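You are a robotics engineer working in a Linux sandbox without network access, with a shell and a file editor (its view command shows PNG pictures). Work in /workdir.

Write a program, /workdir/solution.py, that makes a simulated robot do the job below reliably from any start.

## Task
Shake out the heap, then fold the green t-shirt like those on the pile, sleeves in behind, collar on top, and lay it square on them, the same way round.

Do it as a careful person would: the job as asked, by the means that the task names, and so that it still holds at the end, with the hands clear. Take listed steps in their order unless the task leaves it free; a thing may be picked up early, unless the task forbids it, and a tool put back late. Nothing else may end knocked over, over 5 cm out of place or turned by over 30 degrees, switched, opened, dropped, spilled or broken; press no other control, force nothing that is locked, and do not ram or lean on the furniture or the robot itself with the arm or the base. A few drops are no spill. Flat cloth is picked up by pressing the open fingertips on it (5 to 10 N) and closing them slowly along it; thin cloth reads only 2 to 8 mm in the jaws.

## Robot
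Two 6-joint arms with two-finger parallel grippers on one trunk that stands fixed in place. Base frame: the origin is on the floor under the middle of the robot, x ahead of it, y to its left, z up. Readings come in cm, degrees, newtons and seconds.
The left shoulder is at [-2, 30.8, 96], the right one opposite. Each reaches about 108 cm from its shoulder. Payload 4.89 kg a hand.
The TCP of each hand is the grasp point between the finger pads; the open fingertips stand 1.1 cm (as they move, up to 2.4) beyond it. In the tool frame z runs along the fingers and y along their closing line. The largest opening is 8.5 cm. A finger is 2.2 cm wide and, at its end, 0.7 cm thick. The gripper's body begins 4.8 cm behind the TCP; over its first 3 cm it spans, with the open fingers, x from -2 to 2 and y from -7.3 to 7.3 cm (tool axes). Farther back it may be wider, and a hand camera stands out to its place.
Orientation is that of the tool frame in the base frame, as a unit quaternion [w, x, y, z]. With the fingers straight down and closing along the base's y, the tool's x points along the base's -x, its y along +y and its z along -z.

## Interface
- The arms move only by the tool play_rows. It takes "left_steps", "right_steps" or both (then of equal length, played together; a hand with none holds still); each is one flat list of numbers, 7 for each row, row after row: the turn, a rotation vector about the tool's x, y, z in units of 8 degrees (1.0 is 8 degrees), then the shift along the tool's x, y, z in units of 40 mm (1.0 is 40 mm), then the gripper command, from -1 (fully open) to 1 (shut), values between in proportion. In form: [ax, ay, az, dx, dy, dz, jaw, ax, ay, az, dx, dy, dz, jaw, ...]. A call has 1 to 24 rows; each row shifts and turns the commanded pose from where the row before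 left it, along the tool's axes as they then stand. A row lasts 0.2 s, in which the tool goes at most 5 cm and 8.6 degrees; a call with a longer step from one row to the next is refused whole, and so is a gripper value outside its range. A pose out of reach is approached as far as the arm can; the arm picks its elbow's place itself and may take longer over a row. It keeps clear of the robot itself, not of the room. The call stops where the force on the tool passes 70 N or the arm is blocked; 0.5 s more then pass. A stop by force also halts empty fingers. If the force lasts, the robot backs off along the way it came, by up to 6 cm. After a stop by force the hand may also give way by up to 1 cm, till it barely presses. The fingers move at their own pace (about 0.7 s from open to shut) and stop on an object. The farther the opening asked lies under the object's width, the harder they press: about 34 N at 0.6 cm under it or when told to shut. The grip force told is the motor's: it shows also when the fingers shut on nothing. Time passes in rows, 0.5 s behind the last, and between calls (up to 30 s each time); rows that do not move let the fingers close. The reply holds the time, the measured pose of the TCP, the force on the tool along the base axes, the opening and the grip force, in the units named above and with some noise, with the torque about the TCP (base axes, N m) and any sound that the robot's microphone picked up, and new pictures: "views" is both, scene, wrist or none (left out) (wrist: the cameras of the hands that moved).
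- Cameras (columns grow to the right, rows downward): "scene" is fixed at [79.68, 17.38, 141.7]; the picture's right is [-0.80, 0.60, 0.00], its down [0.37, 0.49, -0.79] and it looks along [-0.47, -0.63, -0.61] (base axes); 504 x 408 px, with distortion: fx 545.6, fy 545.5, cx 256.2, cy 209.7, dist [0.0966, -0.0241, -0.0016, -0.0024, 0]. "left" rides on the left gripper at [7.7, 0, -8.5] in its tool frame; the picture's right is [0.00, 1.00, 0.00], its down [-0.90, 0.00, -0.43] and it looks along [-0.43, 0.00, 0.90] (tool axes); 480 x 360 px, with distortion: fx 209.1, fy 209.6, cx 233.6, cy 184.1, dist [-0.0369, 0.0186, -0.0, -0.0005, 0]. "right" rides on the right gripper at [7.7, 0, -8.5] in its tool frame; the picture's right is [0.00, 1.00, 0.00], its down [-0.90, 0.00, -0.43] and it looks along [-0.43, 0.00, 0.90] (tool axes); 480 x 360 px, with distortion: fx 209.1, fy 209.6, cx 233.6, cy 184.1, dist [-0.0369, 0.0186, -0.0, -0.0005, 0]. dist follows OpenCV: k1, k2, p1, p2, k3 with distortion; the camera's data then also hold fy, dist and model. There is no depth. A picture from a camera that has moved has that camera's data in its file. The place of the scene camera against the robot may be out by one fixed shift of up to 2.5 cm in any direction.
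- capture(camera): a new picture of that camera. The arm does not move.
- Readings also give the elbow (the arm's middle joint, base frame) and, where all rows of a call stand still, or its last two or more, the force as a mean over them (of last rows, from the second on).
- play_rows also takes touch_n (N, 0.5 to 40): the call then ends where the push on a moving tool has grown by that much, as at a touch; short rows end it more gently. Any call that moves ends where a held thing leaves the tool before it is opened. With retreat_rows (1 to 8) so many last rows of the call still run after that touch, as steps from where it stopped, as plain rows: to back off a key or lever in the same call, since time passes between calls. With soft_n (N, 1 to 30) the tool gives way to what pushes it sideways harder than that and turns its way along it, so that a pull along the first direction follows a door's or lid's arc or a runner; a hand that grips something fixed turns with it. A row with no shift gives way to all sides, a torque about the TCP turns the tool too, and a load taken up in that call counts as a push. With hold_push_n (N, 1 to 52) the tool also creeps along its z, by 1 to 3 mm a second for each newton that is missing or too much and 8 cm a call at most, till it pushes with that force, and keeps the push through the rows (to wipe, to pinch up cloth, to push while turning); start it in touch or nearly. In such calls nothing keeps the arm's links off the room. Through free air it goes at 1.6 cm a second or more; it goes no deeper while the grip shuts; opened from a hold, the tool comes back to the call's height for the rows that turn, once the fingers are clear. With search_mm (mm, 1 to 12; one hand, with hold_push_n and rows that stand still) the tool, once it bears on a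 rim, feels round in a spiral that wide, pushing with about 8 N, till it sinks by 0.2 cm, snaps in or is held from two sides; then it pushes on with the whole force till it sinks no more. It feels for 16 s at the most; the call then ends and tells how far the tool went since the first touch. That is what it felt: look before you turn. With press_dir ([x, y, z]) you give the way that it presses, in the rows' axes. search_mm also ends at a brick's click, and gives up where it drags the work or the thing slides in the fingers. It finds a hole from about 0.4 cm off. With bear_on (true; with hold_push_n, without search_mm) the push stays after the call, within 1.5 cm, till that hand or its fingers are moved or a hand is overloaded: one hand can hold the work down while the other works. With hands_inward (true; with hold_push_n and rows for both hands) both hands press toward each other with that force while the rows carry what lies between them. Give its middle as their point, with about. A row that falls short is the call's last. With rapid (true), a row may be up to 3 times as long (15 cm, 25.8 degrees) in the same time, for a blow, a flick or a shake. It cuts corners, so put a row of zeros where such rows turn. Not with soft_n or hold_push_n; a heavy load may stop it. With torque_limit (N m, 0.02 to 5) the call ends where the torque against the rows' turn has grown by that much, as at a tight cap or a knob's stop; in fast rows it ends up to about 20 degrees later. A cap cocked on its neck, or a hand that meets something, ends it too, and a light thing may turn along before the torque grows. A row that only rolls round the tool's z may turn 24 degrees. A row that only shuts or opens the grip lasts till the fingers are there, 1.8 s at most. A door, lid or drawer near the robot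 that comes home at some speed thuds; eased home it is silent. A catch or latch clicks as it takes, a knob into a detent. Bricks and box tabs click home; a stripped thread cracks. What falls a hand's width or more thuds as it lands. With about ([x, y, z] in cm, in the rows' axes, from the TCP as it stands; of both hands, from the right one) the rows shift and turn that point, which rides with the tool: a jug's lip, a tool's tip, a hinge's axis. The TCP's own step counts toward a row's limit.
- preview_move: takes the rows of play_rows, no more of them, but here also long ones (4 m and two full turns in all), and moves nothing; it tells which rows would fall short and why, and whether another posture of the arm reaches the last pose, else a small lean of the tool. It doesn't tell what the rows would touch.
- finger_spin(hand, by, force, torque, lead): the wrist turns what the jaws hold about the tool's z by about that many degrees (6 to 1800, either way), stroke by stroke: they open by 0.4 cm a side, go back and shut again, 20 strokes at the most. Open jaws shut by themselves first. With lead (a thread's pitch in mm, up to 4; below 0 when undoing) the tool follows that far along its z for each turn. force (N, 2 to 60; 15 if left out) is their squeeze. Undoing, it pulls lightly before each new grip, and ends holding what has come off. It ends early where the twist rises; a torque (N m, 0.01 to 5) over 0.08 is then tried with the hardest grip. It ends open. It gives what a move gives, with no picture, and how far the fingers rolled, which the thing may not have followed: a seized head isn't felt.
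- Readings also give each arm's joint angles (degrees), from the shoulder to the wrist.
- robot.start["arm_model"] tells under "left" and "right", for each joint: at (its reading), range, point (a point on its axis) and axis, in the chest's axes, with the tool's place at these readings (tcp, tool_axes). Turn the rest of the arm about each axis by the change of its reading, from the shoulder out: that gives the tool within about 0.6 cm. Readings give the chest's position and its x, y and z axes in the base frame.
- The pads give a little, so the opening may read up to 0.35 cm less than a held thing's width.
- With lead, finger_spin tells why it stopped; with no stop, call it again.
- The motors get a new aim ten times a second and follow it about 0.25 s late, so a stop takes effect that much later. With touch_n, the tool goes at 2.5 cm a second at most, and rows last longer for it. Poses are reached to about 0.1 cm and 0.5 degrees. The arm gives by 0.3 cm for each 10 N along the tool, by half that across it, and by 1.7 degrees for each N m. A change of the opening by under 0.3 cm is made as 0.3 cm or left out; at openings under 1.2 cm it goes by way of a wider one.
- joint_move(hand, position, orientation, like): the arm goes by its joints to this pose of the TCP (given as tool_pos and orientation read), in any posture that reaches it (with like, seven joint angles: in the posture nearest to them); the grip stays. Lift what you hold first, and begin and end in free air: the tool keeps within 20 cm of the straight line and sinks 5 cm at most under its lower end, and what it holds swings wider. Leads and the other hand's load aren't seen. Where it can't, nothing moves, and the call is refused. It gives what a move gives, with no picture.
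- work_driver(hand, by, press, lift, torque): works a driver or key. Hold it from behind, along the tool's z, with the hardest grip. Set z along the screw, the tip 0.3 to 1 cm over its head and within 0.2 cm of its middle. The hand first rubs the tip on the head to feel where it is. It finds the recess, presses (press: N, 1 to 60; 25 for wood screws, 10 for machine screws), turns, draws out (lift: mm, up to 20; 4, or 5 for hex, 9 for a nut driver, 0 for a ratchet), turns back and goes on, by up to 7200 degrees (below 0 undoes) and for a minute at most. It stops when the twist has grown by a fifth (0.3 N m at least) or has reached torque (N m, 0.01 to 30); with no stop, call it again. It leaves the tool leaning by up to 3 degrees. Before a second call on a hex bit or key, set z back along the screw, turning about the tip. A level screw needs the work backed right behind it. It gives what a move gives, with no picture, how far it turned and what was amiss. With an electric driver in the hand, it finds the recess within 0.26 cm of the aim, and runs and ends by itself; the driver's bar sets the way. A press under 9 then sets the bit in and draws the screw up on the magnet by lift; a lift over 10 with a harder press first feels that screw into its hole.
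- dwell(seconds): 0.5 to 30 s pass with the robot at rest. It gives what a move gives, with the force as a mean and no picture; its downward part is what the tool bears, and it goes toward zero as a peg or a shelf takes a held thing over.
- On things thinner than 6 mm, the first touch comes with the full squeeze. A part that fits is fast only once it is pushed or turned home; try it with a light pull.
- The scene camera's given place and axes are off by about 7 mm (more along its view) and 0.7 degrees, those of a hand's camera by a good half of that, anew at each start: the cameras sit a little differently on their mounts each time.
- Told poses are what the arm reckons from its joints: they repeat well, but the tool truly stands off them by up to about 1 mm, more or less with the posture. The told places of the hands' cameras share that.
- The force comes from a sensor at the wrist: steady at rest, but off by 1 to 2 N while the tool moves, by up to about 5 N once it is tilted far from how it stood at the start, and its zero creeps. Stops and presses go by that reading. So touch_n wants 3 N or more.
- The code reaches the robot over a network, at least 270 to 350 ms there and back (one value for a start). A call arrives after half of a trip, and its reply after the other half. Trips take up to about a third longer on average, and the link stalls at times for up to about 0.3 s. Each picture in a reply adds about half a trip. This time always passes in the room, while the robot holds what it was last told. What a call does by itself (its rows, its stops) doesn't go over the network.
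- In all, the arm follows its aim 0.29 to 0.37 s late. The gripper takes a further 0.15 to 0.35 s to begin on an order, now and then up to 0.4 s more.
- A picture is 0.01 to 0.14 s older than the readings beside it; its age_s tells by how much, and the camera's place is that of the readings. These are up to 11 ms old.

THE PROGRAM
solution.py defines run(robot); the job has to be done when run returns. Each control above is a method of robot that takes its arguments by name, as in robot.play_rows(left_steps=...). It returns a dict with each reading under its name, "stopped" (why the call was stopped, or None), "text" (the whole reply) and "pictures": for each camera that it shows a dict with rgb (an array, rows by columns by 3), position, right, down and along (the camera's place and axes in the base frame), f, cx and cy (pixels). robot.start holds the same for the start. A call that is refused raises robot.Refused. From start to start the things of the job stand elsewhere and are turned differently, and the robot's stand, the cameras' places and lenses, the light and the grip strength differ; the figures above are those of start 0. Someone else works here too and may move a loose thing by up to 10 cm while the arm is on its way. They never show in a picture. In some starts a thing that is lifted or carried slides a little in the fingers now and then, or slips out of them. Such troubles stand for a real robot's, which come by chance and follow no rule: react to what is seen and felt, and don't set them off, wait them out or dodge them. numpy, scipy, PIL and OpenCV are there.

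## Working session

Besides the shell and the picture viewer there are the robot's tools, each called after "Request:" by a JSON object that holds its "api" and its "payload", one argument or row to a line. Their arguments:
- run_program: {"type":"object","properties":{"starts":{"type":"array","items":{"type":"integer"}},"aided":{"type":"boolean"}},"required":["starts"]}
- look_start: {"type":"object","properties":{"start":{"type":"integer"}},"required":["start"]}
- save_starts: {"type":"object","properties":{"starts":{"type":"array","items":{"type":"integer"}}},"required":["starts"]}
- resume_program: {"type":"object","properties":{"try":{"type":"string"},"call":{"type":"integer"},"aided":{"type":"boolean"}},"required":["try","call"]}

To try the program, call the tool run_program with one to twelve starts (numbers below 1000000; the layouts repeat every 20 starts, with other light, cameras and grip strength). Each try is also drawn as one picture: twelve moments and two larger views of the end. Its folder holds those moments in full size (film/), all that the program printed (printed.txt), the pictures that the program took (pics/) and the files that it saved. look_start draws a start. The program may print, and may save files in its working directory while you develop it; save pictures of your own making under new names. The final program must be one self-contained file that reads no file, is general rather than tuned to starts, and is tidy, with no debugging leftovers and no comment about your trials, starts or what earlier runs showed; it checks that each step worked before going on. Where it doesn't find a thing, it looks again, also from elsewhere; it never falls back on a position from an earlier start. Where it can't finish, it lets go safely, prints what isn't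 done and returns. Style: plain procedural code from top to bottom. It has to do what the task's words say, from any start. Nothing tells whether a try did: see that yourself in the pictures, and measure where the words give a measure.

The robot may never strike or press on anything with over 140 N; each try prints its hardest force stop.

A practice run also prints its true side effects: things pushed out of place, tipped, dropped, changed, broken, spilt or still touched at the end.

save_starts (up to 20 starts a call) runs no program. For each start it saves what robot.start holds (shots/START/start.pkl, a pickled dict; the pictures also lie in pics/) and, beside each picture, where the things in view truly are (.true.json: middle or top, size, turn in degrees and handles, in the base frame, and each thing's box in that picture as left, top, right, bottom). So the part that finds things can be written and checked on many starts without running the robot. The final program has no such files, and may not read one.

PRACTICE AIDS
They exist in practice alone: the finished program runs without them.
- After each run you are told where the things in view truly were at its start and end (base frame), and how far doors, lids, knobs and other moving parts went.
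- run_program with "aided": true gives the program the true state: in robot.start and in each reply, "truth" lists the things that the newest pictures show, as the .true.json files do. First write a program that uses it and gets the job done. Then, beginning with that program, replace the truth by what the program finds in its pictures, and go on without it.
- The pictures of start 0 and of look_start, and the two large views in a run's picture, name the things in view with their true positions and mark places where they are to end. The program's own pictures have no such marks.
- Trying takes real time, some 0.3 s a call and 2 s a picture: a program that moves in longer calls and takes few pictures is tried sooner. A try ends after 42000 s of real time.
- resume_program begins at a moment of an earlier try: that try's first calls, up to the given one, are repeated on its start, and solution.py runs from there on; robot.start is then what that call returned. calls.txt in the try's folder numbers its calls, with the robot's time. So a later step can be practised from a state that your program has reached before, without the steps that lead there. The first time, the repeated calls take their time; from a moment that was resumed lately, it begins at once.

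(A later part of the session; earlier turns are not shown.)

```bash
cd /workdir; cat src/a_head.py src/b_vision.py
```

```text
"""Shake out a heaped t-shirt, fold it like the shirts on the pile and lay it on them.

Lengths are in cm and angles in degrees, in the robot's base frame.
"""
import cv2
import numpy as np
from scipy import ndimage, optimize
from scipy.spatial.transform import Rotation

HANDS = ('left', 'right')
SIDE = {'left': 1, 'right': -1}
ARM_BASE = {'left': np.array([6.0, 42.0, 96.0]), 'right': np.array([6.0, -42.0, 96.0])}
UP = np.array([0.0, 0.0, 1.0])
OPEN, SHUT = 8.5, 0.0
CAMERA = np.array([7.7, 0.0, -8.5])
TILT = 6    # a shirt that hangs by its side stays flat only while its collar end is the lower one
PATIENCE = 1150    # seconds after which the job is not begun afresh

# The ways in which a hand may swing and twist away from a wanted orientation to ease the arm.
SWINGS = Rotation.concatenate([
    Rotation.from_rotvec([(a, b, 0) for a in range(-90, 91, 3) for b in range(-90, 91, 3) if np.hypot(a, b) <= 95],
                         degrees=True) * Rotation.from_euler('z', twist, degrees=True)
    for twist in (0, -12, 12, -25, 25)])
SWING_SIZES, SWINGS = np.degrees(SWINGS.magnitude()), SWINGS.as_matrix()

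# Half the outline of the flat shirt, as (sideways, up) from the middle of the back of its neck.
OUTLINE = np.array([(0, 0), (4, 0.5), (7.6, 2.2), (9, 0.8), (21, -4.5), (37, -15.3), (29.7, -28), (24.7, -26)])
SLEEVE_TIP = np.array([37, -15.3])
SHIRT_LENGTH = 65.5
COLLAR_SEAM = np.array([(1.2 - 9.6 * np.cos(t), 8.5 * np.sin(t)) for t in np.linspace(-1.35, 1.35, 40)])
PRINT_TO_NECK, PRINT_SLANT = 21.5, 6.3
TABLE_SIZE = np.array([80.0, 153.0])    # its far edge and its left end stand against walls
BOARD_RIM = np.array([3.6, 3.5])    # how much longer and wider the board is than the shirts on it

# The map on which pictures are laid out, as seen from straight above.
CELL = 0.25
MAP_ORIGIN = np.array([10.0, -80.0])
MAP = MAP_ORIGIN + CELL * np.stack(np.mgrid[:460, :880], axis=-1)

now = {}    # the robot, its latest readings and the openings last asked of its jaws
room = {}   # what has been measured of the table and the pile


class Mishap(Exception):
    """A step did not work out."""


# ---------------------------------------------------------------- geometry

def toward(angle):
    return np.array([np.cos(np.radians(angle)), np.sin(np.radians(angle))])


def angle_of(vector):
    return np.degrees(np.arctan2(vector[1], vector[0]))


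def wrap(angle, around=0, period=360):
    return (angle - around + period / 2) % period - period / 2 + around


def frame(angle):
    return np.column_stack([toward(angle), toward(angle + 90)])


def unit(vector):
    return np.asarray(vector, float) / np.linalg.norm(vector)


def point(xy, z):
    return np.array([xy[0], xy[1], z], float)


# ---------------------------------------------------------------- seeing

def sample(picture, image, points):
    """The image's values where the points (rows x columns x 3) show; NaN where the hand hides them."""
    axes = np.array([picture['right'], picture['down'], picture['along']], np.float32)
    local = (points - np.array(picture['position'])).astype(np.float32) @ axes.T
    depth = np.maximum(local[..., 2], 0.1)
    x, y = np.clip(local[..., 0] / depth, -2, 2), np.clip(local[..., 1] / depth, -2, 2)
    k1, k2, p1, p2, k3 = picture['dist']
    r2 = x * x + y * y
    gain = 1 + r2 * (k1 + r2 * (k2 + r2 * k3))
    column = (x * gain + 2 * p1 * x * y + p2 * (r2 + 2 * x * x)) * picture['f'] + picture['cx']
    row = (y * gain + p1 * (r2 + 2 * y * y) + 2 * p2 * x * y) * picture['fy'] + picture['cy']
    values = cv2.remap(image, column.astype(np.float32), row.astype(np.float32), cv2.INTER_LINEAR,
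                       borderValue=np.nan)
    values[(y > 0.6) | ((y > 0.12) & (np.abs(x) > 0.33)) | (r2 > 2.5) | (depth < 5)] = np.nan
    return values


def green_image(picture):
    """About 1 on the green cloth and 0 elsewhere."""
    red, green, blue = cv2.split(np.log(cv2.GaussianBlur(picture['rgb'].astype(np.float32), (3, 3), 0) + 8))
    tint = green - 0.6 * red - 0.4 * blue
    tint[blue > green + 0.12] = 0
    return np.clip((tint - 0.03) / 0.31, 0, 1)


def level(z):
    return np.dstack([MAP, np.full(MAP.shape[:2], z)])


def green_map(picture, z):
    return sample(picture, green_image(picture), level(z))


def at(cells, places):
    """A map's values at these places."""
    return ndimage.map_coordinates(cells, np.moveaxis(places - MAP_ORIGIN, -1, 0) / CELL, order=1, mode='nearest')


def depth_in(mask):
    return ndimage.distance_transform_edt(mask) * CELL


def near(xy, radius):
    return np.linalg.norm(MAP - xy, axis=-1) < radius


def patches(mask):
    """The sizeable connected parts of a mask with their holes filled, the largest first."""
    labels, count = ndimage.label(cv2.morphologyEx(mask.astype(np.uint8), cv2.MORPH_OPEN, np.ones((3, 3))))
    areas = np.bincount(labels.ravel())[1:] * CELL ** 2
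    return [ndimage.binary_fill_holes(labels == k + 1) for k in np.argsort(-areas) if areas[k] > 100]


def box_of(mask, near_angle=0):
    """Middle, angle, size (along that angle, across it) and fullness of the rectangle a patch forms."""
    points = MAP[mask]
    angle = wrap(cv2.minAreaRect(points.astype(np.float32))[2], near_angle, 90)
    for _ in range(2):
        local = points @ frame(angle)
        low, high = local.min(axis=0), local.max(axis=0)
        stations = np.linspace(0.8 * low[0] + 0.2 * high[0], 0.2 * low[0] + 0.8 * high[0], 12)
        cuts = [local[np.abs(local[:, 0] - station) < 0.5, 1] for station in stations]
        sides = np.array([(cut.min(), cut.max()) for cut in cuts])
        turn = np.degrees(np.arctan(np.polyfit(stations, sides.mean(axis=1), 1)[0]))
        angle += turn
    angle -= turn
    across = np.median(sides, axis=0)
    along = np.percentile(local[:, 0], [0.5, 99.5])
    size = np.array([along[1] - along[0], across[1] - across[0]]) + CELL
    middle = frame(angle) @ [along.mean(), across.mean()]
    inside = (np.abs((points - middle) @ frame(angle)) < size / 2 + 1).all(axis=1)
    fullness = min(inside.sum() * CELL ** 2 / size.prod(), inside.mean())
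    return {'middle': middle, 'angle': angle, 'size': size, 'fullness': fullness}


def within(box, margin):
    local = (MAP - box['middle']) @ frame(box['angle'])
    return (np.abs(local) < box['size'] / 2 + margin).all(axis=-1)


def table_edge(pictures, axis, inside, stretch):
    """Going down one axis from a place on the table, the first straight step in brightness."""
    places = np.arange(inside, inside - 75, -CELL)
    grid = np.meshgrid(places, np.arange(*stretch, 0.5), indexing='ij')
    points = np.dstack([grid[axis], grid[1 - axis], np.full(grid[0].shape, room['table'])])
    steps = []
    for picture in pictures:
        light = np.log(picture['rgb'].astype(np.float32).mean(axis=2) + 10)
        light[green_image(picture) > 0.4] = np.nan
        light = sample(picture, light, points)
        steps.append(light[6:] - light[:-6])
    steps = np.ma.masked_invalid(np.hstack(steps))
    strength = np.abs(np.ma.median(steps, axis=1).filled(0)) * (steps.count(axis=1) > 25)
    strength = ndimage.gaussian_filter1d(strength, 2)
    if strength.max() < 0.08:
        raise Mishap('an edge of the table is not to be seen')
    first = np.argmax(strength > min(0.12, 0.5 * strength.max()))
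    return places[3 + first + np.argmax(strength[first:first + 10])]


def shirt_patch(picture):
    """The loose shirt's patch on the table (None if there is none), and which cells were in view."""
    green = green_map(picture, room['table'] + 0.8)
    found = patches((green > 0.5) & ~within(room['pile'], 3))
    return (found[0] if found else None), np.isfinite(green)


def outermost(mask, middle, bias):
    """A place on the table just inside the patch's tip that is farthest from the middle, biased one way."""
    usable = (depth_in(mask) >= 1.3) & (MAP[..., 0] < 96)
    usable &= (MAP[..., 1] > room['right_edge'] + 2.5) & (MAP[..., 0] > max(room['near_edge'] + 2.5, 28))
    if not usable.any():
        raise Mishap('no part of the shirt can be pinched')
    places = MAP[usable]
    score = np.linalg.norm(places - middle, axis=1) + (places - middle) @ bias
    return places[near(places[np.argmax(score)], 3)[usable] & (score > score.max() - 0.8)].mean(axis=0)


def outline_points(side):
    """Points along the neck, both shoulders and one sleeve, and the outward normals there."""
    corners = np.vstack([OUTLINE[4:0:-1] * (-1, 1), OUTLINE])
    points, normals = [], []
    for a, b in zip(corners, corners[1:]):
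        count = int(np.ceil(np.linalg.norm(b - a)))
        points += [a + (b - a) * (k + 0.5) / count for k in range(count)]
        normals += [unit((a[1] - b[1], b[0] - a[0]))] * count
    return np.array(points)[:, ::-1] * (1, side), np.array(normals)[:, ::-1] * (1, side)


def fit_shoulders(mask, seen):
    """Neck, direction of the collar, side of the spread sleeve and the share of the outline that fits."""
    depth = depth_in(mask) - depth_in(~mask)
    coarse = np.where(mask, 1, -1 * seen)[::4, ::4].astype(np.float32)
    best = (-np.inf,)
    for side in (1, -1):
        points, normals = outline_points(side)
        for angle in range(0, 360, 5):
            kernel = np.zeros((91, 91), np.float32)
            for offset in (-2.5, -1.2, 1.2, 2.5):
                cells = np.rint((points + offset * normals) @ frame(angle).T).astype(int) + 45
                np.add.at(kernel, tuple(cells.T), -np.sign(offset))
            score = cv2.filter2D(coarse, -1, kernel, borderType=cv2.BORDER_CONSTANT)
            if score.max() > best[0]:
                best = (score.max(), MAP_ORIGIN + np.unravel_index(np.argmax(score), score.shape), angle, side)
    _, neck, angle, side = best
    points = outline_points(side)[0]

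    def misfit(guess):
        return at(depth, guess[:2] + points @ frame(guess[2]).T)

    result = optimize.least_squares(misfit, [*neck, angle], loss='cauchy', f_scale=0.5, diff_step=1e-3).x
    return result[:2], result[2], side, np.mean(np.abs(misfit(result)) < 1.2)


def print_on(picture, z, mask):
    """The area of the white print inside a patch, the print's middle and the line on which it stands upright."""
    green = np.nan_to_num(green_map(picture, z), nan=1)
    white = np.clip(1 - green / 0.7, 0, 1) * (depth_in(mask) > 2)
    if white.sum() < 100:
        return 0, None, None
    places, weights = MAP[white > 0], white[white > 0]
    shortest = np.linalg.eigh(np.cov(places.T, aweights=weights))[1][:, 0]
    return white.sum() * CELL ** 2, np.average(places, axis=0, weights=weights), angle_of(shortest) + PRINT_SLANT


def creases(picture, z):
    """How much darker the green cloth is at each cell than round about it."""
    light = np.log(picture['rgb'][..., 1].astype(np.float32) + 8)
    light[ndimage.minimum_filter(green_image(picture), 3) < 0.55] = np.nan
    light = sample(picture, light, level(z))
    known = np.isfinite(light).astype(np.float32)
    fine, broad = (cv2.GaussianBlur(np.nan_to_num(light), (0, 0), blur) / (cv2.GaussianBlur(known, (0, 0), blur) + 1e-6)
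                   for blur in (1, 4))
    return (broad - fine) * known


def front_of(picture, z, mask):
    """The neck of the shirt in a patch and the way its collar points; None unless print and collar both show."""
    area, middle, upright = print_on(picture, z, mask)
    if area < 25:
        return None
    dark = creases(picture, z)
    fits = []
    for angle in (upright, upright + 180):
        necks = middle + PRINT_TO_NECK * toward(angle) + CELL * np.mgrid[-14:15, -14:15].reshape(2, -1).T
        seams = at(dark, necks[:, None] + COLLAR_SEAM @ frame(angle).T)
        best = np.argmax(np.clip(seams, -0.02, 0.02).mean(axis=1))
        fits.append((np.mean(seams[best] > 0.008), necks[best], angle))
    share, neck, angle = max(fits, key=lambda fit: fit[0])
    now['share'] = share, min(f[0] for f in fits), area    #DBG
    if share < 0.8:
        return None
    return neck, wrap(angle + wrap(angle_of(neck - middle) + 1.3 - angle) / 2)


def span(mask, origin, angle, axis, station):
    """In the frame at an origin and angle: where a patch begins and ends along one axis, at a station on the other."""
    local = (MAP[mask] - origin) @ frame(angle)
    band = local[np.abs(local[:, 1 - axis] - station) < 1, axis]
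    if len(band) < 20:
        raise Mishap('the shirt does not lie where it was laid')
    return band.min(), band.max()


def lowest_tip(pictures, hold):
    """The lowest point of the cloth hanging from a hold, carved from several views; None if unseen."""
    x, y, z = np.meshgrid(np.arange(-22, 22, 0.5) + hold[0], np.arange(-22, 22, 0.5) + hold[1],
                          np.arange(room['table'] + 7, hold[2] - 40, 0.5), indexing='ij')
    points = np.stack([x, y, z], axis=-1).reshape(-1, x.shape[2], 3)
    solid = np.all([sample(p, green_image(p), points) > 0.5 for p in pictures], axis=0).reshape(x.shape)
    labels, count = ndimage.label(solid, np.ones((3, 3, 3)))
    if count == 0 or solid.sum() < 500:
        return None
    body = points.reshape(*x.shape, 3)[labels == 1 + np.argmax(np.bincount(labels.ravel())[1:])]
    away = unit((hold - np.mean([picture['position'] for picture in pictures], axis=0))[:2])
    rank = body[:, 2] + 0.3 * body[:, :2] @ away    # the carved shape trails off behind the cloth
    tip = body[rank < rank.min() + 0.6]
    return point(tip.mean(axis=0), tip[:, 2].min())
```

```bash
cd /workdir; cat src/c_motion.py src/d_pile.py src/dbg.py
```

```text
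# ---------------------------------------------------------------- moving

def pose(hand):
    w, x, y, z = now['reading'][hand + '_orientation']
    return np.array(now['reading'][hand + '_tool_pos'], float), Rotation.from_quat([x, y, z, w]).as_matrix()


def tool(yaw, lean=0, lean_to=None):
    """Fingers down and closing square to the yaw, then swung out by the lean (toward the yaw by default)."""
    x, y = toward(yaw if lean_to is None else lean_to)
    swing = Rotation.from_rotvec([lean * y, -lean * x, 0], degrees=True)
    return (swing * Rotation.from_euler('z', yaw, degrees=True)).as_matrix() @ np.diag([-1.0, 1.0, -1.0])


def bearing(hand, xy):
    return angle_of(np.asarray(xy)[:2] - ARM_BASE[hand][:2])


def posture(hand, position, tools):
    """For each of these orientations: the wrist's place, the arm's stretch, the wrist's bend and the hand's roll."""
    wrist = position - 24.2 * tools[:, :, 2] - ARM_BASE[hand]
    radius = np.maximum(np.hypot(wrist[:, 0], wrist[:, 1]), 13.3)
    swivel = np.arctan2(wrist[:, 1], wrist[:, 0]) + SIDE[hand] * np.arcsin(13.3 / radius)
    outward = np.column_stack([np.cos(swivel), np.sin(swivel), 0 * swivel])
    link = np.cross(tools[:, :, 2], np.cross(UP, outward))
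    bend = np.maximum(np.linalg.norm(link, axis=1), 1e-6)
    link /= bend[:, None]
    forearm_end = wrist - 10 * link
    stretch = np.hypot((forearm_end * outward).sum(axis=1), forearm_end[:, 2])
    roll = np.degrees(np.arctan2(-(link * tools[:, :, 1]).sum(axis=1), -(link * tools[:, :, 0]).sum(axis=1)))
    return wrist, stretch, bend, roll


def strain(hand, position, tools):
    """By how much each of these orientations would take the arm past its limits; 0 where it is at ease."""
    wrist, stretch, bend, roll = posture(hand, position, tools)
    rolled = posture(hand, pose(hand)[0], pose(hand)[1][None])[3]
    roll = np.abs(np.where(np.abs(roll - rolled) > 270, wrap(roll, rolled), roll))    # it cannot roll through its stop
    fingers, radius = tools[:, :, 2], np.hypot(wrist[:, 0], wrist[:, 1])
    floor = min(position[2] - 2.4, room['table'] + 6)
    camera = position + tools @ CAMERA
    knuckle = position - 8 * fingers + 7 * np.abs(tools[:, :, 1])
    farthest = np.max([camera + 3, knuckle, wrist + ARM_BASE[hand] + 5], axis=0)[:, :2]
    knuckle_z = position[2] - 6.5 * np.abs(tools[:, 2, 1]) - 7.5 * tools[:, 2, 2]
    excess = [stretch - 79.5, 21 - stretch, 19 - radius, (roll - 165) / 5, (0.45 - bend) * 30,
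              floor + 3.5 - camera[:, 2], floor + 1.5 - knuckle_z, *(farthest + 1.5 - room['walls']).T]
    return np.maximum(excess, 0).sum(axis=0)


def eased(hand, position, wanted):
    """The pose at this position whose orientation is nearest to the wanted one and within reach."""
    if strain(hand, position, wanted[None])[0] == 0:
        return position, wanted
    options = SWINGS @ wanted
    return position, options[np.argmin(SWING_SIZES + 40 * strain(hand, position, options))]


def place(hand, xy, height, yaw, lean=0, lean_to=None):
    return eased(hand, point(xy, room['table'] + height), tool(yaw, lean, lean_to))


def in_reach(hand, xy, height, yaw):
    position, orientation = place(hand, xy, height, yaw)
    return strain(hand, position, orientation[None])[0] < 0.5


def play(paths, views=None, **options):
    """Run each hand through its list of (position, orientation, opening), one row to each."""
    count = len(next(iter(paths.values())))
    for first in range(0, count, 24):
        steps = {}
        for hand, path in paths.items():
            position, orientation = path[first - 1][:2] if first else pose(hand)
            rows = []
            for next_position, next_orientation, opening in path[first:first + 24]:
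                turn = Rotation.from_matrix(orientation.T @ next_orientation).as_rotvec(degrees=True)
                rows += [*turn / 8, *orientation.T @ (next_position - position) / 4, 1 - 2 * opening / OPEN]
                position, orientation = next_position, next_orientation
                now[hand] = opening
            steps[hand + '_steps'] = [float(value) for value in rows]
        if views and first + 24 >= count:
            steps['views'] = views
        now['reading'] = now['robot'].play_rows(**steps, **options)
        if now['reading']['stopped']:
            if 'touch_n' in options:
                return
            raise Mishap(now['reading']['stopped'])
        for hand, path in paths.items():
            if np.linalg.norm(pose(hand)[0] - path[first:first + 24][-1][0]) > 4 and not options:
                raise Mishap(f'the {hand} hand fell short')


def move(step=4.0, turn=7.5, opening=None, **options):
    """Take the hands named together through their lists of poses, at most step cm to a row."""
    ways = {hand: [pose(hand)] + options.pop(hand) for hand in HANDS if hand in options}
    paths = {hand: [] for hand in ways}
    for leg in range(len(next(iter(ways.values()))) - 1):
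        shifts = {hand: way[leg + 1][0] - way[leg][0] for hand, way in ways.items()}
        turns = {hand: Rotation.from_matrix(way[leg][1].T @ way[leg + 1][1]).as_rotvec(degrees=True)
                 for hand, way in ways.items()}
        count = int(np.ceil(max(1, *(np.linalg.norm(shift) / step for shift in shifts.values()),
                                *(np.linalg.norm(angle) / turn for angle in turns.values()))))
        for hand, way in ways.items():
            position, orientation = way[leg]
            for share in np.arange(1, count + 1) / count:
                rolled = orientation @ Rotation.from_rotvec(turns[hand] * share, degrees=True).as_matrix()
                paths[hand].append((position + shifts[hand] * share, rolled, now[hand] if opening is None else opening))
    play(paths, **options)
    for hand, way in ways.items():    #DBG
        if np.linalg.norm(pose(hand)[0] - way[-1][0]) > 0.9 and 'touch_n' not in options: log('  short', hand, pose(hand)[0], way[-1][0])    #DBG


def gap(hand):
    return now['reading'][hand + '_finger_gap']


def squeeze(hand):
    return now['reading'][hand + '_grasp_force']


def holding(hand):
    return now[hand] == SHUT and gap(hand) > 0.08


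def check_hold(hands):
    if not all(holding(hand) for hand in hands):
        raise Mishap('the cloth is not in the fingers')


def set_jaws(openings):
    play({hand: [(*pose(hand), opening)] for hand, opening in openings.items()})


def tighten(hands):
    """The jaws can come to rest on soft cloth with little force: ease them open and shut them again."""
    if any(gap(hand) > 1.1 for hand in hands):
        set_jaws({hand: SHUT for hand in hands})
    for _ in range(2):
        slack = [hand for hand in hands if holding(hand) and squeeze(hand) < 8]
        if slack:
            show('slack')    #DBG
            set_jaws({hand: gap(hand) + 0.35 for hand in slack})
            set_jaws({hand: SHUT for hand in slack})


def pinch(spots, opening=4.5, height=0):
    """Pinch up the cloth at each hand's spot (place, yaw, lean, way of the lean) by pressing on it and closing."""
    for _ in range(2):
        ways = {}
        for hand, (xy, *stance) in spots.items():
            orientation = place(hand, xy, height + 2, *stance)[1]
            ways[hand] = [eased(hand, point(xy, room['table'] + height) - back * orientation[:, 2], orientation)
                          for back in (12, 3.3)]
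        move(opening=opening, **ways)
        closing = [opening] * 4 + [0.6 * opening, SHUT, SHUT]
        play({hand: [(pose(hand)[0] + 0.06 * (k % 2 == 0) * pose(hand)[1][:, 0], pose(hand)[1], width)
                     for k, width in enumerate(closing)] for hand in spots}, hold_push_n=7)
        tighten(list(spots))
        show('pinched')    #DBG
        spots = {hand: spot for hand, spot in spots.items() if not holding(hand)}
        if not spots:
            return
        set_jaws({hand: opening for hand in spots})
    raise Mishap('the fingers closed on nothing')


def release(hands, opening=2.5, drift=0):
    """Open the jaws a little and draw back; once clear of the cloth, drift away from the robot."""
    set_jaws({hand: opening for hand in hands})
    move(step=4.5, **{hand: [eased(hand, pose(hand)[0] - back * pose(hand)[1][:, 2] + (out, 0, 0), pose(hand)[1])
                             for back, out in ((1, 0), (2.5, 0), (5, 0.2 * drift), (8, 0.6 * drift), (11, drift))]
                      for hand in hands})


def shake(hands, stroke, times):
    paths = {}
    for hand in hands:
        position, orientation = pose(hand)
        paths[hand] = [(position - UP * drop, orientation, SHUT) for drop in (stroke, stroke, 0, 0)] * times
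    play(paths, rapid=True)
    check_hold(hands)


def view_pose(hand, xy, height):
    """The pose that puts the hand's camera as nearly above a place as the arm allows."""
    homeward = unit(ARM_BASE[hand][:2] - xy)
    for back in range(0, 80, 2):
        eye = point(xy + back * homeward, room['table'] + height)
        orientation = tool(0, np.degrees(np.arctan2(xy[0] - eye[0], height)) - 10)
        if strain(hand, eye - orientation @ CAMERA, orientation[None])[0] == 0:
            break
    return eye - orientation @ CAMERA, orientation


def snap(hand):
    return now['robot'].capture(camera=hand)['pictures'][hand]


def look(hand, xy, height):
    """A picture from above a place."""
    move(opening=OPEN, **{hand: [view_pose(hand, np.asarray(xy, float), height)]})
    return snap(hand)


def parked(hand):
    return place(hand, (48, 62 if hand == 'left' else min(-35, room['right_edge'] - 10)), 42, 0)


def park(hand):
    """Take a hand out of the way, untwisting its wrist first."""
    position = pose(hand)[0]
    if np.linalg.norm(position - parked(hand)[0]) > 2:
        halfway = (2 * position + parked(hand)[0]) / 3
        height = max(halfway[2] - room['table'], 30)
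        move(opening=OPEN, **{hand: [place(hand, halfway, height, bearing(hand, halfway)), parked(hand)]})


def feel(xy, z):
    """The height of what the left hand meets on its way down from z."""
    position, orientation = eased('left', point(xy, z), tool(0))
    move(left=[(position, orientation)])
    move(left=[(position - 22 * UP, orientation)], step=0.7, touch_n=4)
    if not now['reading']['stopped']:
        raise Mishap('nothing was felt under the hand')
    position = pose('left')[0]
    show('felt')    #DBG
    move(left=[(position + 12 * UP, orientation)])
    return position[2] - 1.1 - 5 * abs(orientation[2, 1])

# ---------------------------------------------------------------- the table and the pile

def survey():
    """Find the pile and the heap, and measure the table and the pile."""
    for y in (10, 40, -15):
        pictures = []
        for x in (66, 44):
            move(**{hand: [view_pose(hand, np.array([x, y + 33 * SIDE[hand]]), 66)] for hand in HANDS})
            pictures += [snap(hand) for hand in HANDS]
        green = np.any([green_map(picture, room['table'] + 3) > 0.5 for picture in pictures], axis=0)
        boxes = [box_of(patch) for patch in patches(green)]
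        if len(boxes) >= 2:
            break
    else:
        raise Mishap('the heap and the pile are not both in sight')
    pile, heap = sorted(boxes[:2], key=lambda box: -box['fullness'] * box['size'].prod())
    room['pile'], room['shirt'] = pile, heap['middle']
    room['pile_top'] = feel(pile['middle'], 95)
    room['table'] = feel(pile['middle'] + 29 * unit(heap['middle'] - pile['middle']), room['pile_top'] + 8)

    x, y = heap['middle']
    room['right_edge'] = table_edge(pictures, 1, y + 15, (x - 35, x + 30))
    room['near_edge'] = table_edge(pictures, 0, x, (room['right_edge'] + 3, room['right_edge'] + 55))
    room['walls'] = TABLE_SIZE + (room['near_edge'], room['right_edge'])
    room['clear'] = y + 18
    room['pile'] = pile = measure_pile(pile)
    room['size'], room['home'] = pile['size'], np.array([*pile['middle'], pile['angle']])
    log('SURVEY', {k: v for k, v in room.items() if k != 'home'})    #DBG


def measure_pile(expected):
    """The rectangle that the pile forms, its angle that of the collars, looked for near where it is expected."""
    middle = expected['middle']
    for height in (54, 68, 44):
        picture = look('left', middle, height)
        found = patches((green_map(picture, room['pile_top'] - 1) > 0.5) & (MAP[..., 1] > room['clear']))
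        found = [patch for patch in found if patch.sum() * CELL ** 2 > 500]
        if found:
            patch = min(found, key=lambda patch: np.linalg.norm(MAP[patch].mean(axis=0) - middle))
            front = front_of(picture, room['pile_top'], patch)
            box = box_of(patch, wrap(front[1], -50) if front else expected['angle'])
            log('  pile', box, front, now.get('share'), pile_truth())    #DBG
            sure = box['fullness'] > 0.88 and (front or 'home' in room)
            if np.linalg.norm(box['middle'] - middle) < 12 and (sure or height == 44):
                return box
            middle = box['middle']
    raise Mishap('the pile is not where it was')


def pushes(start, end, count=4, slack=0):
    """For poses (x, y, angle) of the pile's board: the cost of sliding it from start to end in one arc
    (infinite if the left hand cannot), and the places (as x + iy) and headings of the pushing fingers.

    The board rubs on its four corners; the sum of that friction tells which side to push, and where."""
    start, end = start[..., None, :], end[..., None, :]
    origin, chord = start[..., 0] + 1j * start[..., 1], (end - start)[..., :2] @ [1, 1j]
    facing, turn = np.exp(1j * np.radians(start[..., 2])), 1j * np.radians((end - start)[..., 2] + 1e-3)
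    half_length, half_width = (room['size'] + BOARD_RIM) / 2
    corners = half_length * np.array([1, 1, -1, -1]) + 1j * half_width * np.array([1, -1, 1, -1])
    rubs = chord * turn / np.expm1(turn) / facing + turn * corners
    travel = np.abs(rubs).mean(axis=-1)
    rubs /= np.abs(rubs)
    force, moment = rubs.sum(axis=-1, keepdims=True), (corners.conj() * rubs).imag.sum(axis=-1, keepdims=True)
    quarter = np.rint(np.angle(force) * 2 / np.pi)
    force = force / 1j ** quarter + 1e-6
    depth, breadth = np.where(quarter % 2, half_width, half_length), np.where(quarter % 2, half_length, half_width)
    lever, slant = -(moment + depth * force.imag) / force.real, np.abs(np.angle(force, deg=True))

    turns = turn * np.linspace(0, 1, count)
    middles, facings = origin + chord * np.expm1(turns) / np.expm1(turn), facing * np.exp(turns)
    headings = facings * 1j ** quarter
    fingers = middles + headings * (-depth - 0.7 + 1j * np.clip(lever, 6 - breadth, breadth - 6))
    reach = np.abs(fingers - 5 * headings - complex(*ARM_BASE['left'][:2]))
    rim = middles[..., None] + facings[..., None] * corners
    possible = (slant < 20 + 6 * slack) & (np.abs(lever) < breadth - 4 + 2 * slack)
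    possible = possible & (reach > 35 - 3 * slack) & (reach < 86 + 2.5 * slack)
    for extent in (rim + 2 + 2j, fingers[..., None] + 10 + 10j, (fingers - 13 * headings)[..., None] + 4 + 4j):
        possible &= (extent.real.max(axis=-1) < room['walls'][0]) & (extent.imag.max(axis=-1) < room['walls'][1])
    possible &= rim.real.min(axis=-1) > room['near_edge'] - 1 - 2 * slack
    possible &= (rim.imag.min(axis=-1) > room['clear'] - 2 * slack) & (fingers.imag > room['clear'] + 5)
    return np.where(possible.all(axis=-1), travel + 0.5 * slant[..., 0], np.inf), fingers, np.angle(headings, deg=True)


def next_stop(here, goal):
    """The board's pose after the first of the fewest pushes that take it to the goal; None if there are none."""
    nudges = np.mgrid[-1:2, -1:2, -1:2].reshape(3, -1).T
    stops = goal + nudges * (1, 1, 3)
    cost = pushes(here, stops, slack=1)[0] + 8 * np.abs(nudges).sum(axis=1)
    if np.isinf(cost.min()):
        low, high = min(here[2], goal[2], -90) - 30, max(here[2], goal[2], 20) + 26
        stops = np.mgrid[36:90:3, -10:105:3, low:high:10].reshape(3, -1).T
        first, last = pushes(here, stops, slack=0.5)[0], pushes(stops, goal)[0]
        cost = first + last
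        if np.isinf(cost.min()):
            after, before = np.argsort(first)[:600:2], np.argsort(last)[:600:2]
            cost[after] = first[after] + (pushes(stops[after, None], stops[before])[0] + last[before]).min(axis=1)
    return stops[np.argmin(cost)] if np.isfinite(cost.min()) else None


def push(here, stop):
    """Push the board from one pose to another with the left hand's open fingers against its rim.
    Gives the pose in which it should then be."""
    _, places, headings = pushes(here, stop, 12)
    places = np.column_stack([places.real, places.imag])
    spin = 180 * (np.abs(wrap(headings - [bearing('left', xy) for xy in places])).max() > 155)

    def finger(k, back, height):
        return (point(places[k] - back * toward(headings[k]), room['table'] + height),
                tool(headings[k] + spin, 10, headings[k]))

    start = finger(0, 3.5, 0)[0]
    move(opening=OPEN, left=[place('left', start, 26, headings[0] + spin), finger(0, 3.5, 14), finger(0, 3.5, 8.5)])
    move(step=0.7, touch_n=8, left=[finger(0, 3.5, 1.35)])
    show('down')    #DBG
    if pose('left')[0][2] > room['table'] + 1.8:
        move(left=[finger(0, 3.5, 14), place('left', start, 30, headings[0] + spin)])
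        return here
    move(step=2.2, left=[finger(k, 0, 1.35) for k in range(12)])
    show('pushed')    #DBG
    move(left=[finger(-1, 3, 2.7), finger(-1, 3, 14), place('left', places[-1], 30, headings[-1] + spin)])
    return stop


def slide_pile(goal, tolerance):
    """Slide the pile on its board to a pose (x, y, angle). Tells if it got there."""
    for attempt in range(9):
        here = np.array([*room['pile']['middle'], room['pile']['angle']])
        if (np.abs(here - goal) < tolerance).all():
            return True
        stop = next_stop(here, np.asarray(goal, float))
        log('PUSH from', here, 'to', np.asarray(goal, float), 'via', stop)    #DBG
        if stop is None or attempt == 8:
            return False
        stop = push(here, stop)
        room['pile'] = measure_pile({'middle': stop[:2], 'angle': stop[2]})


def find_pile():
    room['pile'] = measure_pile(room['pile'])

# debugging
np.set_printoptions(precision=2, suppress=True)
def log(*a):
    with open('log.txt','a') as f: print(*[round(float(x),2) if isinstance(x,(float,np.floating)) else ({k:(round(float(v),2) if isinstance(v,(float,np.floating)) else v) for k,v in x.items()} if isinstance(x,dict) else x) for x in a],file=f)
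def show(tag=''):
    r=now['reading']
    log(tag,'t',r['t'],*[f"| {h[0]} {r[h+'_tool_pos']} F{r[h+'_wrist_force']} gap {r[h+'_finger_gap']} g {r[h+'_grasp_force']} j {r[h+'_joint angles'][-1]}" for h in HANDS])
_snap=snap
def snap(hand):
    r=now['robot'].capture(camera=hand); now['truth']=r.get('truth') or []
    return r['pictures'][hand]
def truth():
    for t in now.get('truth',[]):
        if 'neck' in t: return t
def tshow(tag=''):
    t=truth()
    if t: log('   T',tag,'own',t['own_corners'],'neck',t['neck'],'open',t['lies_open'],'top',t['top_z'],'corners',t.get('corners'))
    return t
def pile_truth():
    P=[t for t in now.get('truth',[]) if t['name'].startswith('folded')]
    if P:
        t=max(P,key=lambda t:t['centre'][2]); return t['centre'],t['yaw']+90
```

```bash
cd /workdir; cat src/e_fold.py; cat dev/e13.py; cat dev/build.sh dev/mock.sh
```

```text
# ---------------------------------------------------------------- the shirt

def hem_line():
    """Where the hem is to lie while the shirt is spread across the table, collar to the left."""
    return max(room['right_edge'] + 2, -31)


def work_pose():
    """Where the pile is to stand for the last fold: collar to the right, where both hands reach all of it."""
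    y = max(hem_line() + 55, 37)
    x = ARM_BASE['right'][0] + np.sqrt(max(101 ** 2 - (y - 11 - ARM_BASE['right'][1]) ** 2, 0)) - 19
    return np.array([max(room['near_edge'] + 17, np.clip(x, 44, 52)), y, -90])


def make_room():
    """Turn the pile and slide it to the left until the spread shirt fits beside it."""
    if not slide_pile((work_pose()[0], hem_line() + 90, -90), (3, 2.5, 8)):
        raise Mishap('there is no room to spread the shirt')


def find_shirt():
    """A picture that shows the loose shirt on the table, its patch and the cells in view; None if there is none."""
    for xy in (room['shirt'], (58, hem_line() + 15), (58, hem_line() + 55)):
        picture = look('left', xy, 64)
        mask, seen = shirt_patch(picture)
        if mask is not None:
            room['shirt'] = MAP[mask].mean(axis=0)
            return picture, mask, seen
    return None


def find_corner():
    """Where to take the shirt up: at the tip of its left sleeve if that lies spread, else at an outermost corner."""
    found = find_shirt()
    if not found:
        raise Mishap('the shirt is not in sight')
    picture, mask, seen = found
    bias = 0.4 * toward(45)
    if mask.sum() * CELL ** 2 > 1300:
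        neck, angle, _, share = fit_shoulders(mask, seen)
        face_up = print_on(picture, room['table'] + 0.7, mask)[0] > 20
        tip = neck + frame(angle) @ (SLEEVE_TIP[1], -SLEEVE_TIP[0] if face_up else SLEEVE_TIP[0])
        log('  spread', neck, angle, share, face_up, tip)    #DBG
        if share > 0.75 and (mask & near(tip, 8)).any():
            bias = 4 * unit(tip - room['shirt'])
    corner = outermost(mask, room['shirt'], bias)
    mask, _ = shirt_patch(look('left', corner, 40))
    if mask is None:
        raise Mishap('the shirt is no longer where it was')
    return outermost(mask & near(corner, 15), room['shirt'], bias)


def shake_out():
    """Lift the shirt by a corner, shake it, take its lowest corner as well and shake it spread out."""
    corner = find_corner()
    T = tshow('corner'); log('CORNER', corner, corner - np.array(T['own_corners'][2][:2]) if T else None)    #DBG
    pinch({'left': (corner, 0)})
    top = np.array([62, max(hem_line() + 26, 5)])
    left_yaw, right_yaw = bearing('left', top), bearing('right', top)
    viewpoints = [place('right', top - (0, 5) - 26 * toward(yaw), 37, yaw, 60) for yaw in right_yaw + (-25, 30, 0)]
    move(left=[place('left', corner, 21, 0), place('left', (60, hem_line() + 26), 56, 0),
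               place('left', top, 97, left_yaw, 80)], right=[pose('right'), pose('right'), viewpoints[0]])
    show('high')    #DBG
    for _ in range(3):
        shake(['left'], 14, 2)
        now['reading'] = now['robot'].dwell(seconds=1)
        pictures = []
        for viewpoint in viewpoints:
            move(right=[viewpoint])
            pictures.append(snap('right'))
        tip = lowest_tip(pictures, pose('left')[0])
        T = tshow('hang'); log('TIP', tip, tip - np.array(T['own_corners'][0]) if T and tip is not None else None)    #DBG
        if tip is None:
            continue
        grasp = tool(right_yaw, 62)
        approach = [eased('right', tip + 2.6 * UP + depth * grasp[:, 2], grasp) for depth in (-12, 2.5)]
        move(step=3, right=approach)
        set_jaws({'right': SHUT})
        tighten(['right'])
        show('air grasp')    #DBG
        if holding('right'):
            break
        move(opening=OPEN, right=[approach[0], viewpoints[0]])
    check_hold(HANDS)

    half = np.linalg.norm(pose('left')[0] - pose('right')[0]) / 2
    start, end = (pose('left')[0] + pose('right')[0]) / 2, point((52, hem_line() + 22), room['table'] + 58)
    ways = {hand: [] for hand in HANDS}
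    for share in (1 / 3, 2 / 3, 1):
        arm = np.array([0, *toward(90 * (1 - share))]) * (half - (1 if share == 1 else 3))
        for hand, yaw, lean in (('left', left_yaw * (1 - share), 80 - 40 * share),
                                ('right', right_yaw * (1 - share) + 90 * share, 70 - 30 * share)):
            position = start + (end - start) * share + SIDE[hand] * arm
            ways[hand].append(eased(hand, position, tool(yaw, lean, bearing(hand, position))))
    move(**ways)
    show('spread')    #DBG
    shake(HANDS, 10, 1)


def lay_diagonal():
    """Lay the spread shirt down away from the robot; the right hand keeps the hem.
    Gives the neck's place and the way the collar points."""
    x = max(room['near_edge'] + 4, 37)
    track = [(0, 49), (16.5, 32), (33, 17), (44.7, 10)]
    move(step=3.5, **{hand: [place(hand, (x + out, pose(hand)[0][1]), height, yaw) for out, height in track]
                      for hand, yaw in (('left', 0), ('right', 90))})
    check_hold(HANDS)
    release(['left'], 3)
    room['shirt'] = np.array([x + 17, hem_line() + 34])
    mask, seen = shirt_patch(look('left', room['shirt'], 58))
    if mask is None:
        raise Mishap('the shirt is not in sight')
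    neck, angle, side, share = fit_shoulders(mask, seen)
    T = tshow('diag'); log('DIAG', neck, angle, side, share, neck - np.array(T['neck'][:2]) if T else None)    #DBG
    if share < 0.75 or side < 0 or abs(wrap(angle - 137)) > 30:
        raise Mishap('the shirt has not fallen open')
    return neck, angle


def ends_of(middle, angle, half, leans=(0, 0)):
    """The spots of both hands on a line that runs at an angle from the right hand to the left, wrists apart."""
    return {hand: (middle + SIDE[hand] * half * toward(angle), max(angle, 15) + 90 + 90 * SIDE[hand],
                   lean, -90 * SIDE[hand]) for hand, lean in zip(HANDS, leans)}


def line_between(left, right):
    return (left[:2] + right[:2]) / 2, wrap(angle_of(left - right), 90), np.linalg.norm((left - right)[:2]) / 2


def held_line():
    return line_between(pose('left')[0], pose('right')[0])


def carry(stations, half, step, leans=(0, 0), tilt=0):
    """Carry the line between the hands through stations of (middle, angle, height), its left end up by the tilt."""
    ways = {hand: [] for hand in HANDS}
    half, rise = half * toward(tilt)
    for middle, angle, height in stations:
        for hand, (xy, *stance) in ends_of(np.asarray(middle, float), angle, half, leans).items():
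            ways[hand].append(place(hand, xy, height + SIDE[hand] * rise, *stance))
    move(step=step, turn=7, **ways)
    check_hold(HANDS)


def lay_flat(neck, angle):
    """Take the end of the free shoulder as well as the hem, and lay the shirt open toward the robot."""
    shoulder, yaw, half = neck + frame(angle) @ (-7.2, 21.5), wrap(angle - 180), 28.75
    pinch({'left': (shoulder, yaw)})
    x, y = max(room['near_edge'] + 3, min(37, room['walls'][0] - 63)), hem_line() + 1 + half
    hem = pose('right')[0][:2]
    move(left=[place('left', shoulder, 22, yaw), place('left', (shoulder + (70, y + half)) / 2, 48, (yaw - 90) / 2),
               place('left', (70, y + half - 2), 64, -90)],
         right=[place('right', hem, 28, 90), place('right', (hem + (70, y - half)) / 2, 50, 90),
                place('right', (70, y - half), 64, 90)])
    carry([((70, y), 90, 64)], half, 1)
    show('side hold')    #DBG
    shake(HANDS, 4, 2)
    out = min(60, room['walls'][0] - 4 - x)
    while out > 45 and not all(in_reach(hand, (x + out, y + SIDE[hand] * half), 60, -90 * SIDE[hand]) for hand in HANDS):
        out -= 1
    track = [(out, 63), (out, 59), (out - 10, 52), (out / 2, out / 2 + 1), (8, 8.5), (0, 3.2)]
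    carry([((x + dx, y), 90, height) for dx, height in track], half, 3.5)
    release(HANDS, 3)
    log('out', out)    #DBG
    room['shirt'] = np.array([x + 24, y + 7])


def see_front(height):
    """The patch of the shirt that lies face up on the table, its neck and the way its collar points."""
    for shift in (0, 8):
        picture = look('left', room['shirt'] + (0, shift), height - shift)
        mask, _ = shirt_patch(picture)
        front = mask is not None and front_of(picture, room['table'] + 1, mask)
        T = tshow('front'); log('FRONT', front, now.get('share'), front[0] - np.array(T['neck'][:2]) if T and front else None)    #DBG
        if front:
            return mask, *front
    raise Mishap('the shirt does not show its print and collar')


def fold_across():
    """Pinch both sides of the open shirt half way up and lift them, so that the lower half hangs behind.
    Turn it collar to the right and lay it down folded."""
    mask, neck, angle = see_front(66)
    down = -SHIRT_LENGTH / 2 - 0.7
    far, close = span(mask, neck, angle, 1, down)
    log('FLAT', far, close, [span(mask, neck, angle, 0, v) for v in (-16, 0, 16)])    #DBG
    if not (-27 < far < -18 and 18 < close < 27):
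        raise Mishap('the shirt does not lie open')
    ends = [neck + frame(angle) @ (down, across) for across in (far + 2.5, close - 2.5)]
    move(left=[place('left', ends[0], 30, -90)])
    pinch(ends_of(*line_between(*ends)))
    start, first, half = held_line()
    fold, last = np.array([max(room['near_edge'] + 19, 55), max(hem_line() + 33, 15)]), 175
    ahead = toward(last + 90)
    lifted = start + (2, -3)
    carry([(start + (1, -1), first + 4, 9), (start + (2, -2), first + 14, 24), (lifted, first + 30, 41)],
          half, 3, (10, 25))
    half += np.clip(20.5 - half, 0.2, 0.8)
    carry([(lifted + (fold + 38 * ahead - lifted) * share, first + 30 + (last - first - 30) * share, 41)
           for share in np.arange(1, 7) / 6], half, 3.5, (15, 15))
    now['reading'] = now['robot'].dwell(seconds=1)
    show('cross hang'); snap('scene'); tshow('cross hang')    #DBG
    track = [(38, 36), (28.5, 27), (19, 18), (9.5, 9), (3, 4.5), (0, 3.2)]
    carry([(fold + out * ahead, last, height) for out, height in track], half, 2.5, (25, 0))
    release(HANDS)
    room['shirt'] = fold + 18 * ahead
    park('right')


def find_fold_line():
    """On the half-folded shirt: the neck, the way the collar points and the length from the neck to the fold."""
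    mask, neck, angle = see_front(56)
    length = -span(mask, neck, angle, 0, -12)[0]
    room['clear'] = MAP[mask][:, 1].max() + 0.5
    log('HALF', [span(mask, neck, angle, 0, v) for v in (-18, -12, 0, 12, 18)], span(mask, neck, angle, 1, -30), 'clear', room['clear'])    #DBG
    if abs(length - room['size'][0]) > 2.5 or abs(wrap(angle + 90)) > 15:
        raise Mishap('the cross fold has not come out right')
    return neck, angle, length


def bring_pile():
    """Slide the pile up to the half-folded shirt. Where someone has shifted it, it belongs that much farther on."""
    before = room['pile']['middle']
    find_pile()
    if np.linalg.norm(room['pile']['middle'] - before) > 2.5:
        room['home'][:2] += room['pile']['middle'] - before
        log('PILE SHIFTED', room['pile']['middle'] - before)    #DBG
    if not slide_pile((work_pose()[0], room['clear'] + room['size'][0] / 2 + 3.5, -90), (2, 2, 7)):
        raise Mishap('the pile could not be brought within reach')


def pinch_fold_line(neck, angle, length):
    """Pinch the half-folded shirt through all layers at both ends of the line on which its near side is to fold."""
    half_width = room['size'][1] / 2
    fold = neck + frame(angle) @ (2.2 - length, 0.95 - half_width)
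    move(left=[place('left', fold, 30, -90)])
    for attempt in range(3):    # each pinch gathers some cloth, so the next lies farther out as well as farther down
        down = min(-3, SHIRT_LENGTH - 2 * length - 1.9) - 1.5 * attempt
        spots = ends_of(*line_between(fold, neck + frame(angle) @ (down, 0.5 - half_width - 1.8 * attempt)))
        pinch({hand: spot for hand, spot in spots.items() if not holding(hand)}, 7)
        if gap('right') > max(0.46, 0.6 - 0.006 * squeeze('right')):    # thick enough to hold the hem as well
            return
        release(['right'], 7)
    raise Mishap('the shoulder and the hem could not be pinched together')


def fold_sides(neck, angle, length):
    """Lift the half-folded shirt by one side's fold line, so that this side hangs behind, and lay it
    on the pile in a Z, so that the other side ends up behind too."""
    pinch_fold_line(neck, angle, length)
    start, first, half = held_line()
    pile, base = room['pile'], room['pile_top'] - room['table']
    along = length / 2 + 0.3 + (start - neck) @ toward(angle)
    inset = room['size'][1] / 2 - 3.1
    turn = room['size'][1] / 2 + inset + 1.2
    away, last, leans = toward(first - 90), pile['angle'] + 180, (15, 15)

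    def over_pile(out, height, tilt=0):
        shift = along + height * np.sin(np.radians(tilt)), out - inset
        return pile['middle'] + frame(pile['angle']) @ shift, last + tilt, base + height

    carry([(start + 5 * away, first, 13), (start + 14 * away, first, 36)], half, 3.5, leans)
    room['loaded'] = True
    half += 0.4
    carry([(start + 20 * away, first, base + 56), over_pile(2 * turn - 51, 56, TILT)], half, 3.5, leans, TILT)
    now['reading'] = now['robot'].dwell(seconds=1)
    show('over'); snap('scene'); tshow('over')    #DBG
    carry([over_pile(2 * turn + 1.9 - height, height, TILT) for height in (46, 36, turn + 3)], half, 2.5, leans, TILT)
    carry([over_pile(turn + 1.9, turn)], half, 2.5, leans)
    carry([over_pile(turn - 6.1, turn - 1), over_pile(6, 8), over_pile(0, 4.3)], half, 2.5, leans)
    show('laid')    #DBG
    release(HANDS, drift=7)
    room['clear'] = room['right_edge']
    park('right')


def inspect():
    """Make sure that the shirt lies smooth and square on the pile, its collar in the middle on top."""
    pile, z = room['pile'], room['pile_top'] + 2
    picture = look('left', pile['middle'], 56)
    found = patches((green_map(picture, z - 1) > 0.5) & within(pile, 15))
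    front = found and front_of(picture, z, found[0])
    tshow('stacked'); log('STACK', front, now.get('share'), pile_truth())    #DBG
    look('left', pile['middle'] + (0, 30), 28); move(left=[place('left', pile['middle'] + (0, 30), 35, 0)])    #DBG
    if not front:
        raise Mishap('the collar does not show on top of the folded shirt')
    neck = (front[0] - pile['middle']) @ frame(pile['angle']) - (room['size'][0] / 2, 0)
    beyond = np.abs((MAP[found[0]] - pile['middle']) @ frame(pile['angle'])).max(axis=0) - room['size'] / 2
    rough = ((np.abs(creases(picture, z)) > 0.07) & (depth_in(found[0]) > 2.5)).sum() * CELL ** 2
    local = (MAP[found[0]] - pile['middle']) @ frame(pile['angle']); log('   neck', neck, 'turn', wrap(front[1] - pile['angle']), 'out', local.min(axis=0) + room['size'] / 2, local.max(axis=0) - room['size'] / 2, 'rough', rough)    #DBG
    if np.abs(neck).max() > 2.5 or abs(wrap(front[1] - pile['angle'])) > 7 or beyond.max() > 3 or rough > 15:
        raise Mishap('the folded shirt does not lie smooth and square on the pile')


# ---------------------------------------------------------------- starting afresh

def put_down(hand):
    """Lay the shirt that hangs from a hand on the bare table, so that the part held comes to lie outermost."""
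    start = np.array([max(room['near_edge'] + 18, 48), hem_line() + 12])
    end = np.array([min(room['near_edge'] + 52, 74), min(hem_line() + 45, room['pile']['middle'][1] - 32, 25)])
    here = pose(hand)[0]
    stations = [(here, max(here[2] - room['table'], 45)), ((here[:2] + start) / 2, 72), (start, 72),
                (start, np.linalg.norm(end - start) + 4), (end, 4)]
    move(**{hand: [place(hand, xy, height, bearing(hand, xy)) for xy, height in stations]})
    room['shirt'] = (start + end) / 2


def lift_off(hand):
    if now[hand] == SHUT or pose(hand)[0][2] < room['table'] + 20:
        release([hand], max(now[hand], 3))


def outcome(step, *arguments):
    """Run a step. Gives what went wrong in it, or None."""
    try:
        step(*arguments)
    except (Mishap, now['robot'].Refused) as mishap:
        show('MISHAP ' + step.__name__ + ': ' + str(mishap)); snap('scene'); tshow()    #DBG
        return str(mishap)
    return None


def let_go():
    """Put down what the hands still hold, by the right hand if it can be, and take them out of the way."""
    keeper = next((hand for hand in HANDS[::-1] if holding(hand)), None)
    for hand in sorted(HANDS, key=lambda hand: hand == keeper):
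        for step in [put_down] * (hand == keeper) + [lift_off, park]:
            trouble = outcome(step, hand) and outcome(step, hand)
            if trouble:
                print(f'The {hand} hand did not get clear: {trouble}.')


def free_pile():
    """Take the shirt off the pile if it has come to lie on it or against it, and see where both then are."""
    for _ in range(3):
        found = find_shirt()
        if found and not (found[1] & within(room['pile'], 4.5)).any():
            room['clear'], room['loaded'] = MAP[found[1]][:, 1].max() + 0.5, False
            find_pile()
            return
        if found:
            pinch({'left': (outermost(found[1], room['pile']['middle'], np.zeros(2)), 0)})
        elif room['loaded']:
            shoulder = room['pile']['middle'] + frame(room['pile']['angle']) @ (room['size'] * (0.4, -0.4))
            pinch({'left': (shoulder, 0)}, height=room['pile_top'] - room['table'] + 3)
        else:
            raise Mishap('the shirt is not in sight')
        let_go()
    raise Mishap('the shirt could not be taken off the pile')


# ---------------------------------------------------------------- the job

def fold_shirt():
    make_room()
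    shake_out()
    lay_flat(*lay_diagonal())
    fold_across()
    fold_line = find_fold_line()
    bring_pile()
    fold_sides(*fold_line)
    inspect()


def return_pile():
    room['clear'] = min(room['clear'], room['home'][1] - 45)
    if not slide_pile(room['home'], (2.2, 2.2, 7)):
        raise Mishap('the pile is not back in its place')
    park('left')


def trouble_in(*steps):
    """Run the steps; if one of them fails, let go safely and tell why."""
    for step in steps:
        trouble = outcome(step)
        if trouble:
            let_go()
            return trouble
    return None


def run(robot):
    now.update(robot=robot, reading=robot.start, left=OPEN, right=OPEN)
    room.update(table=75.0, walls=np.array([95.0, 100.0]), right_edge=-25.0, loaded=False)
    trouble = trouble_in(survey) and trouble_in(survey)
    if trouble:
        print(f'Nothing is done: {trouble}.')
        return
    trouble = trouble_in(let_go, fold_shirt)
    for _ in range(7):
        if not trouble or now['reading']['t'] > PATIENCE:
            break
        trouble = trouble_in(free_pile, fold_shirt)
    if trouble:
        print(f'The shirt is not folded neatly on the pile: {trouble}.')
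    trouble = trouble_in(return_pile) and trouble_in(find_pile, return_pile)
    if trouble:
        print(f'The pile is not back where it stood: {trouble}.')
    show('END')    #DBG

# recovery tests: one forced failure in each layout
CASES={(56.2,52.7):'inspect',(50.5,28.8):'inspect',(49.7,80):'inspect',(67.8,44.6):('over','left'),(47.1,56):('over','right'),
       (65.3,61.5):('side hold','left'),(50.4,46.6):('side hold','right'),(58.7,66.9):('cross hang','right'),(54.4,64.9):('high','left'),
       (49.9,24.9):('over','left','right'),(45.7,70.2):'find_fold_line',(62.9,55.9):('cross hang','left')}
class Enough(BaseException): pass
def case():
    if 'home' not in room: return ''
    if 'case' not in now: now['case']=CASES[min(CASES,key=lambda k:np.linalg.norm(room['home'][:2]-k))]; log('CASE',now['case'])
    return now['case']
_show,_inspect,_ffl,_run,_play=show,inspect,find_fold_line,run,play
def show(tag=''):
    _show(tag); c=case()
    if c and c[0]==tag:
        now['case']=''; set_jaws({h:4 for h in c[1:]}); now['reading']=now['robot'].dwell(seconds=.5); set_jaws({h:SHUT for h in c[1:]})
        now['reading']=dict(now['reading'],**{h+'_finger_gap':0 for h in c[1:] if gap(h)>.55})
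        raise Mishap('forced slip')
def inspect():
    _inspect()
    if case()=='inspect': now['case']=''; raise Mishap('forced')
def find_fold_line():
    r=_ffl()
    if case()=='find_fold_line': now['case']=''; raise Mishap('forced')
    return r
def play(*a,**k):
    if now['reading']['t']>PATIENCE+120: raise Enough
    _play(*a,**k)
PATIENCE=780
def run(robot):
    try: _run(robot)
    except Enough: log('CUT')
#!/bin/sh
cd /workdir && cat src/a_head.py src/b_vision.py src/c_motion.py src/d_pile.py src/e_fold.py src/dbg.py $1 > solution.py
#!/bin/sh
cd /workdir; M=$1; shift
echo "$@" | tr ' ' '\n' | OMP_NUM_THREADS=1 OPENBLAS_NUM_THREADS=1 xargs -P 2 -I{} sh -c "python3 dev/$M.py {} > /tmp/mock_{}.txt 2>&1"
for k in "$@"; do cut -c1-230 /tmp/mock_$k.txt; done
```

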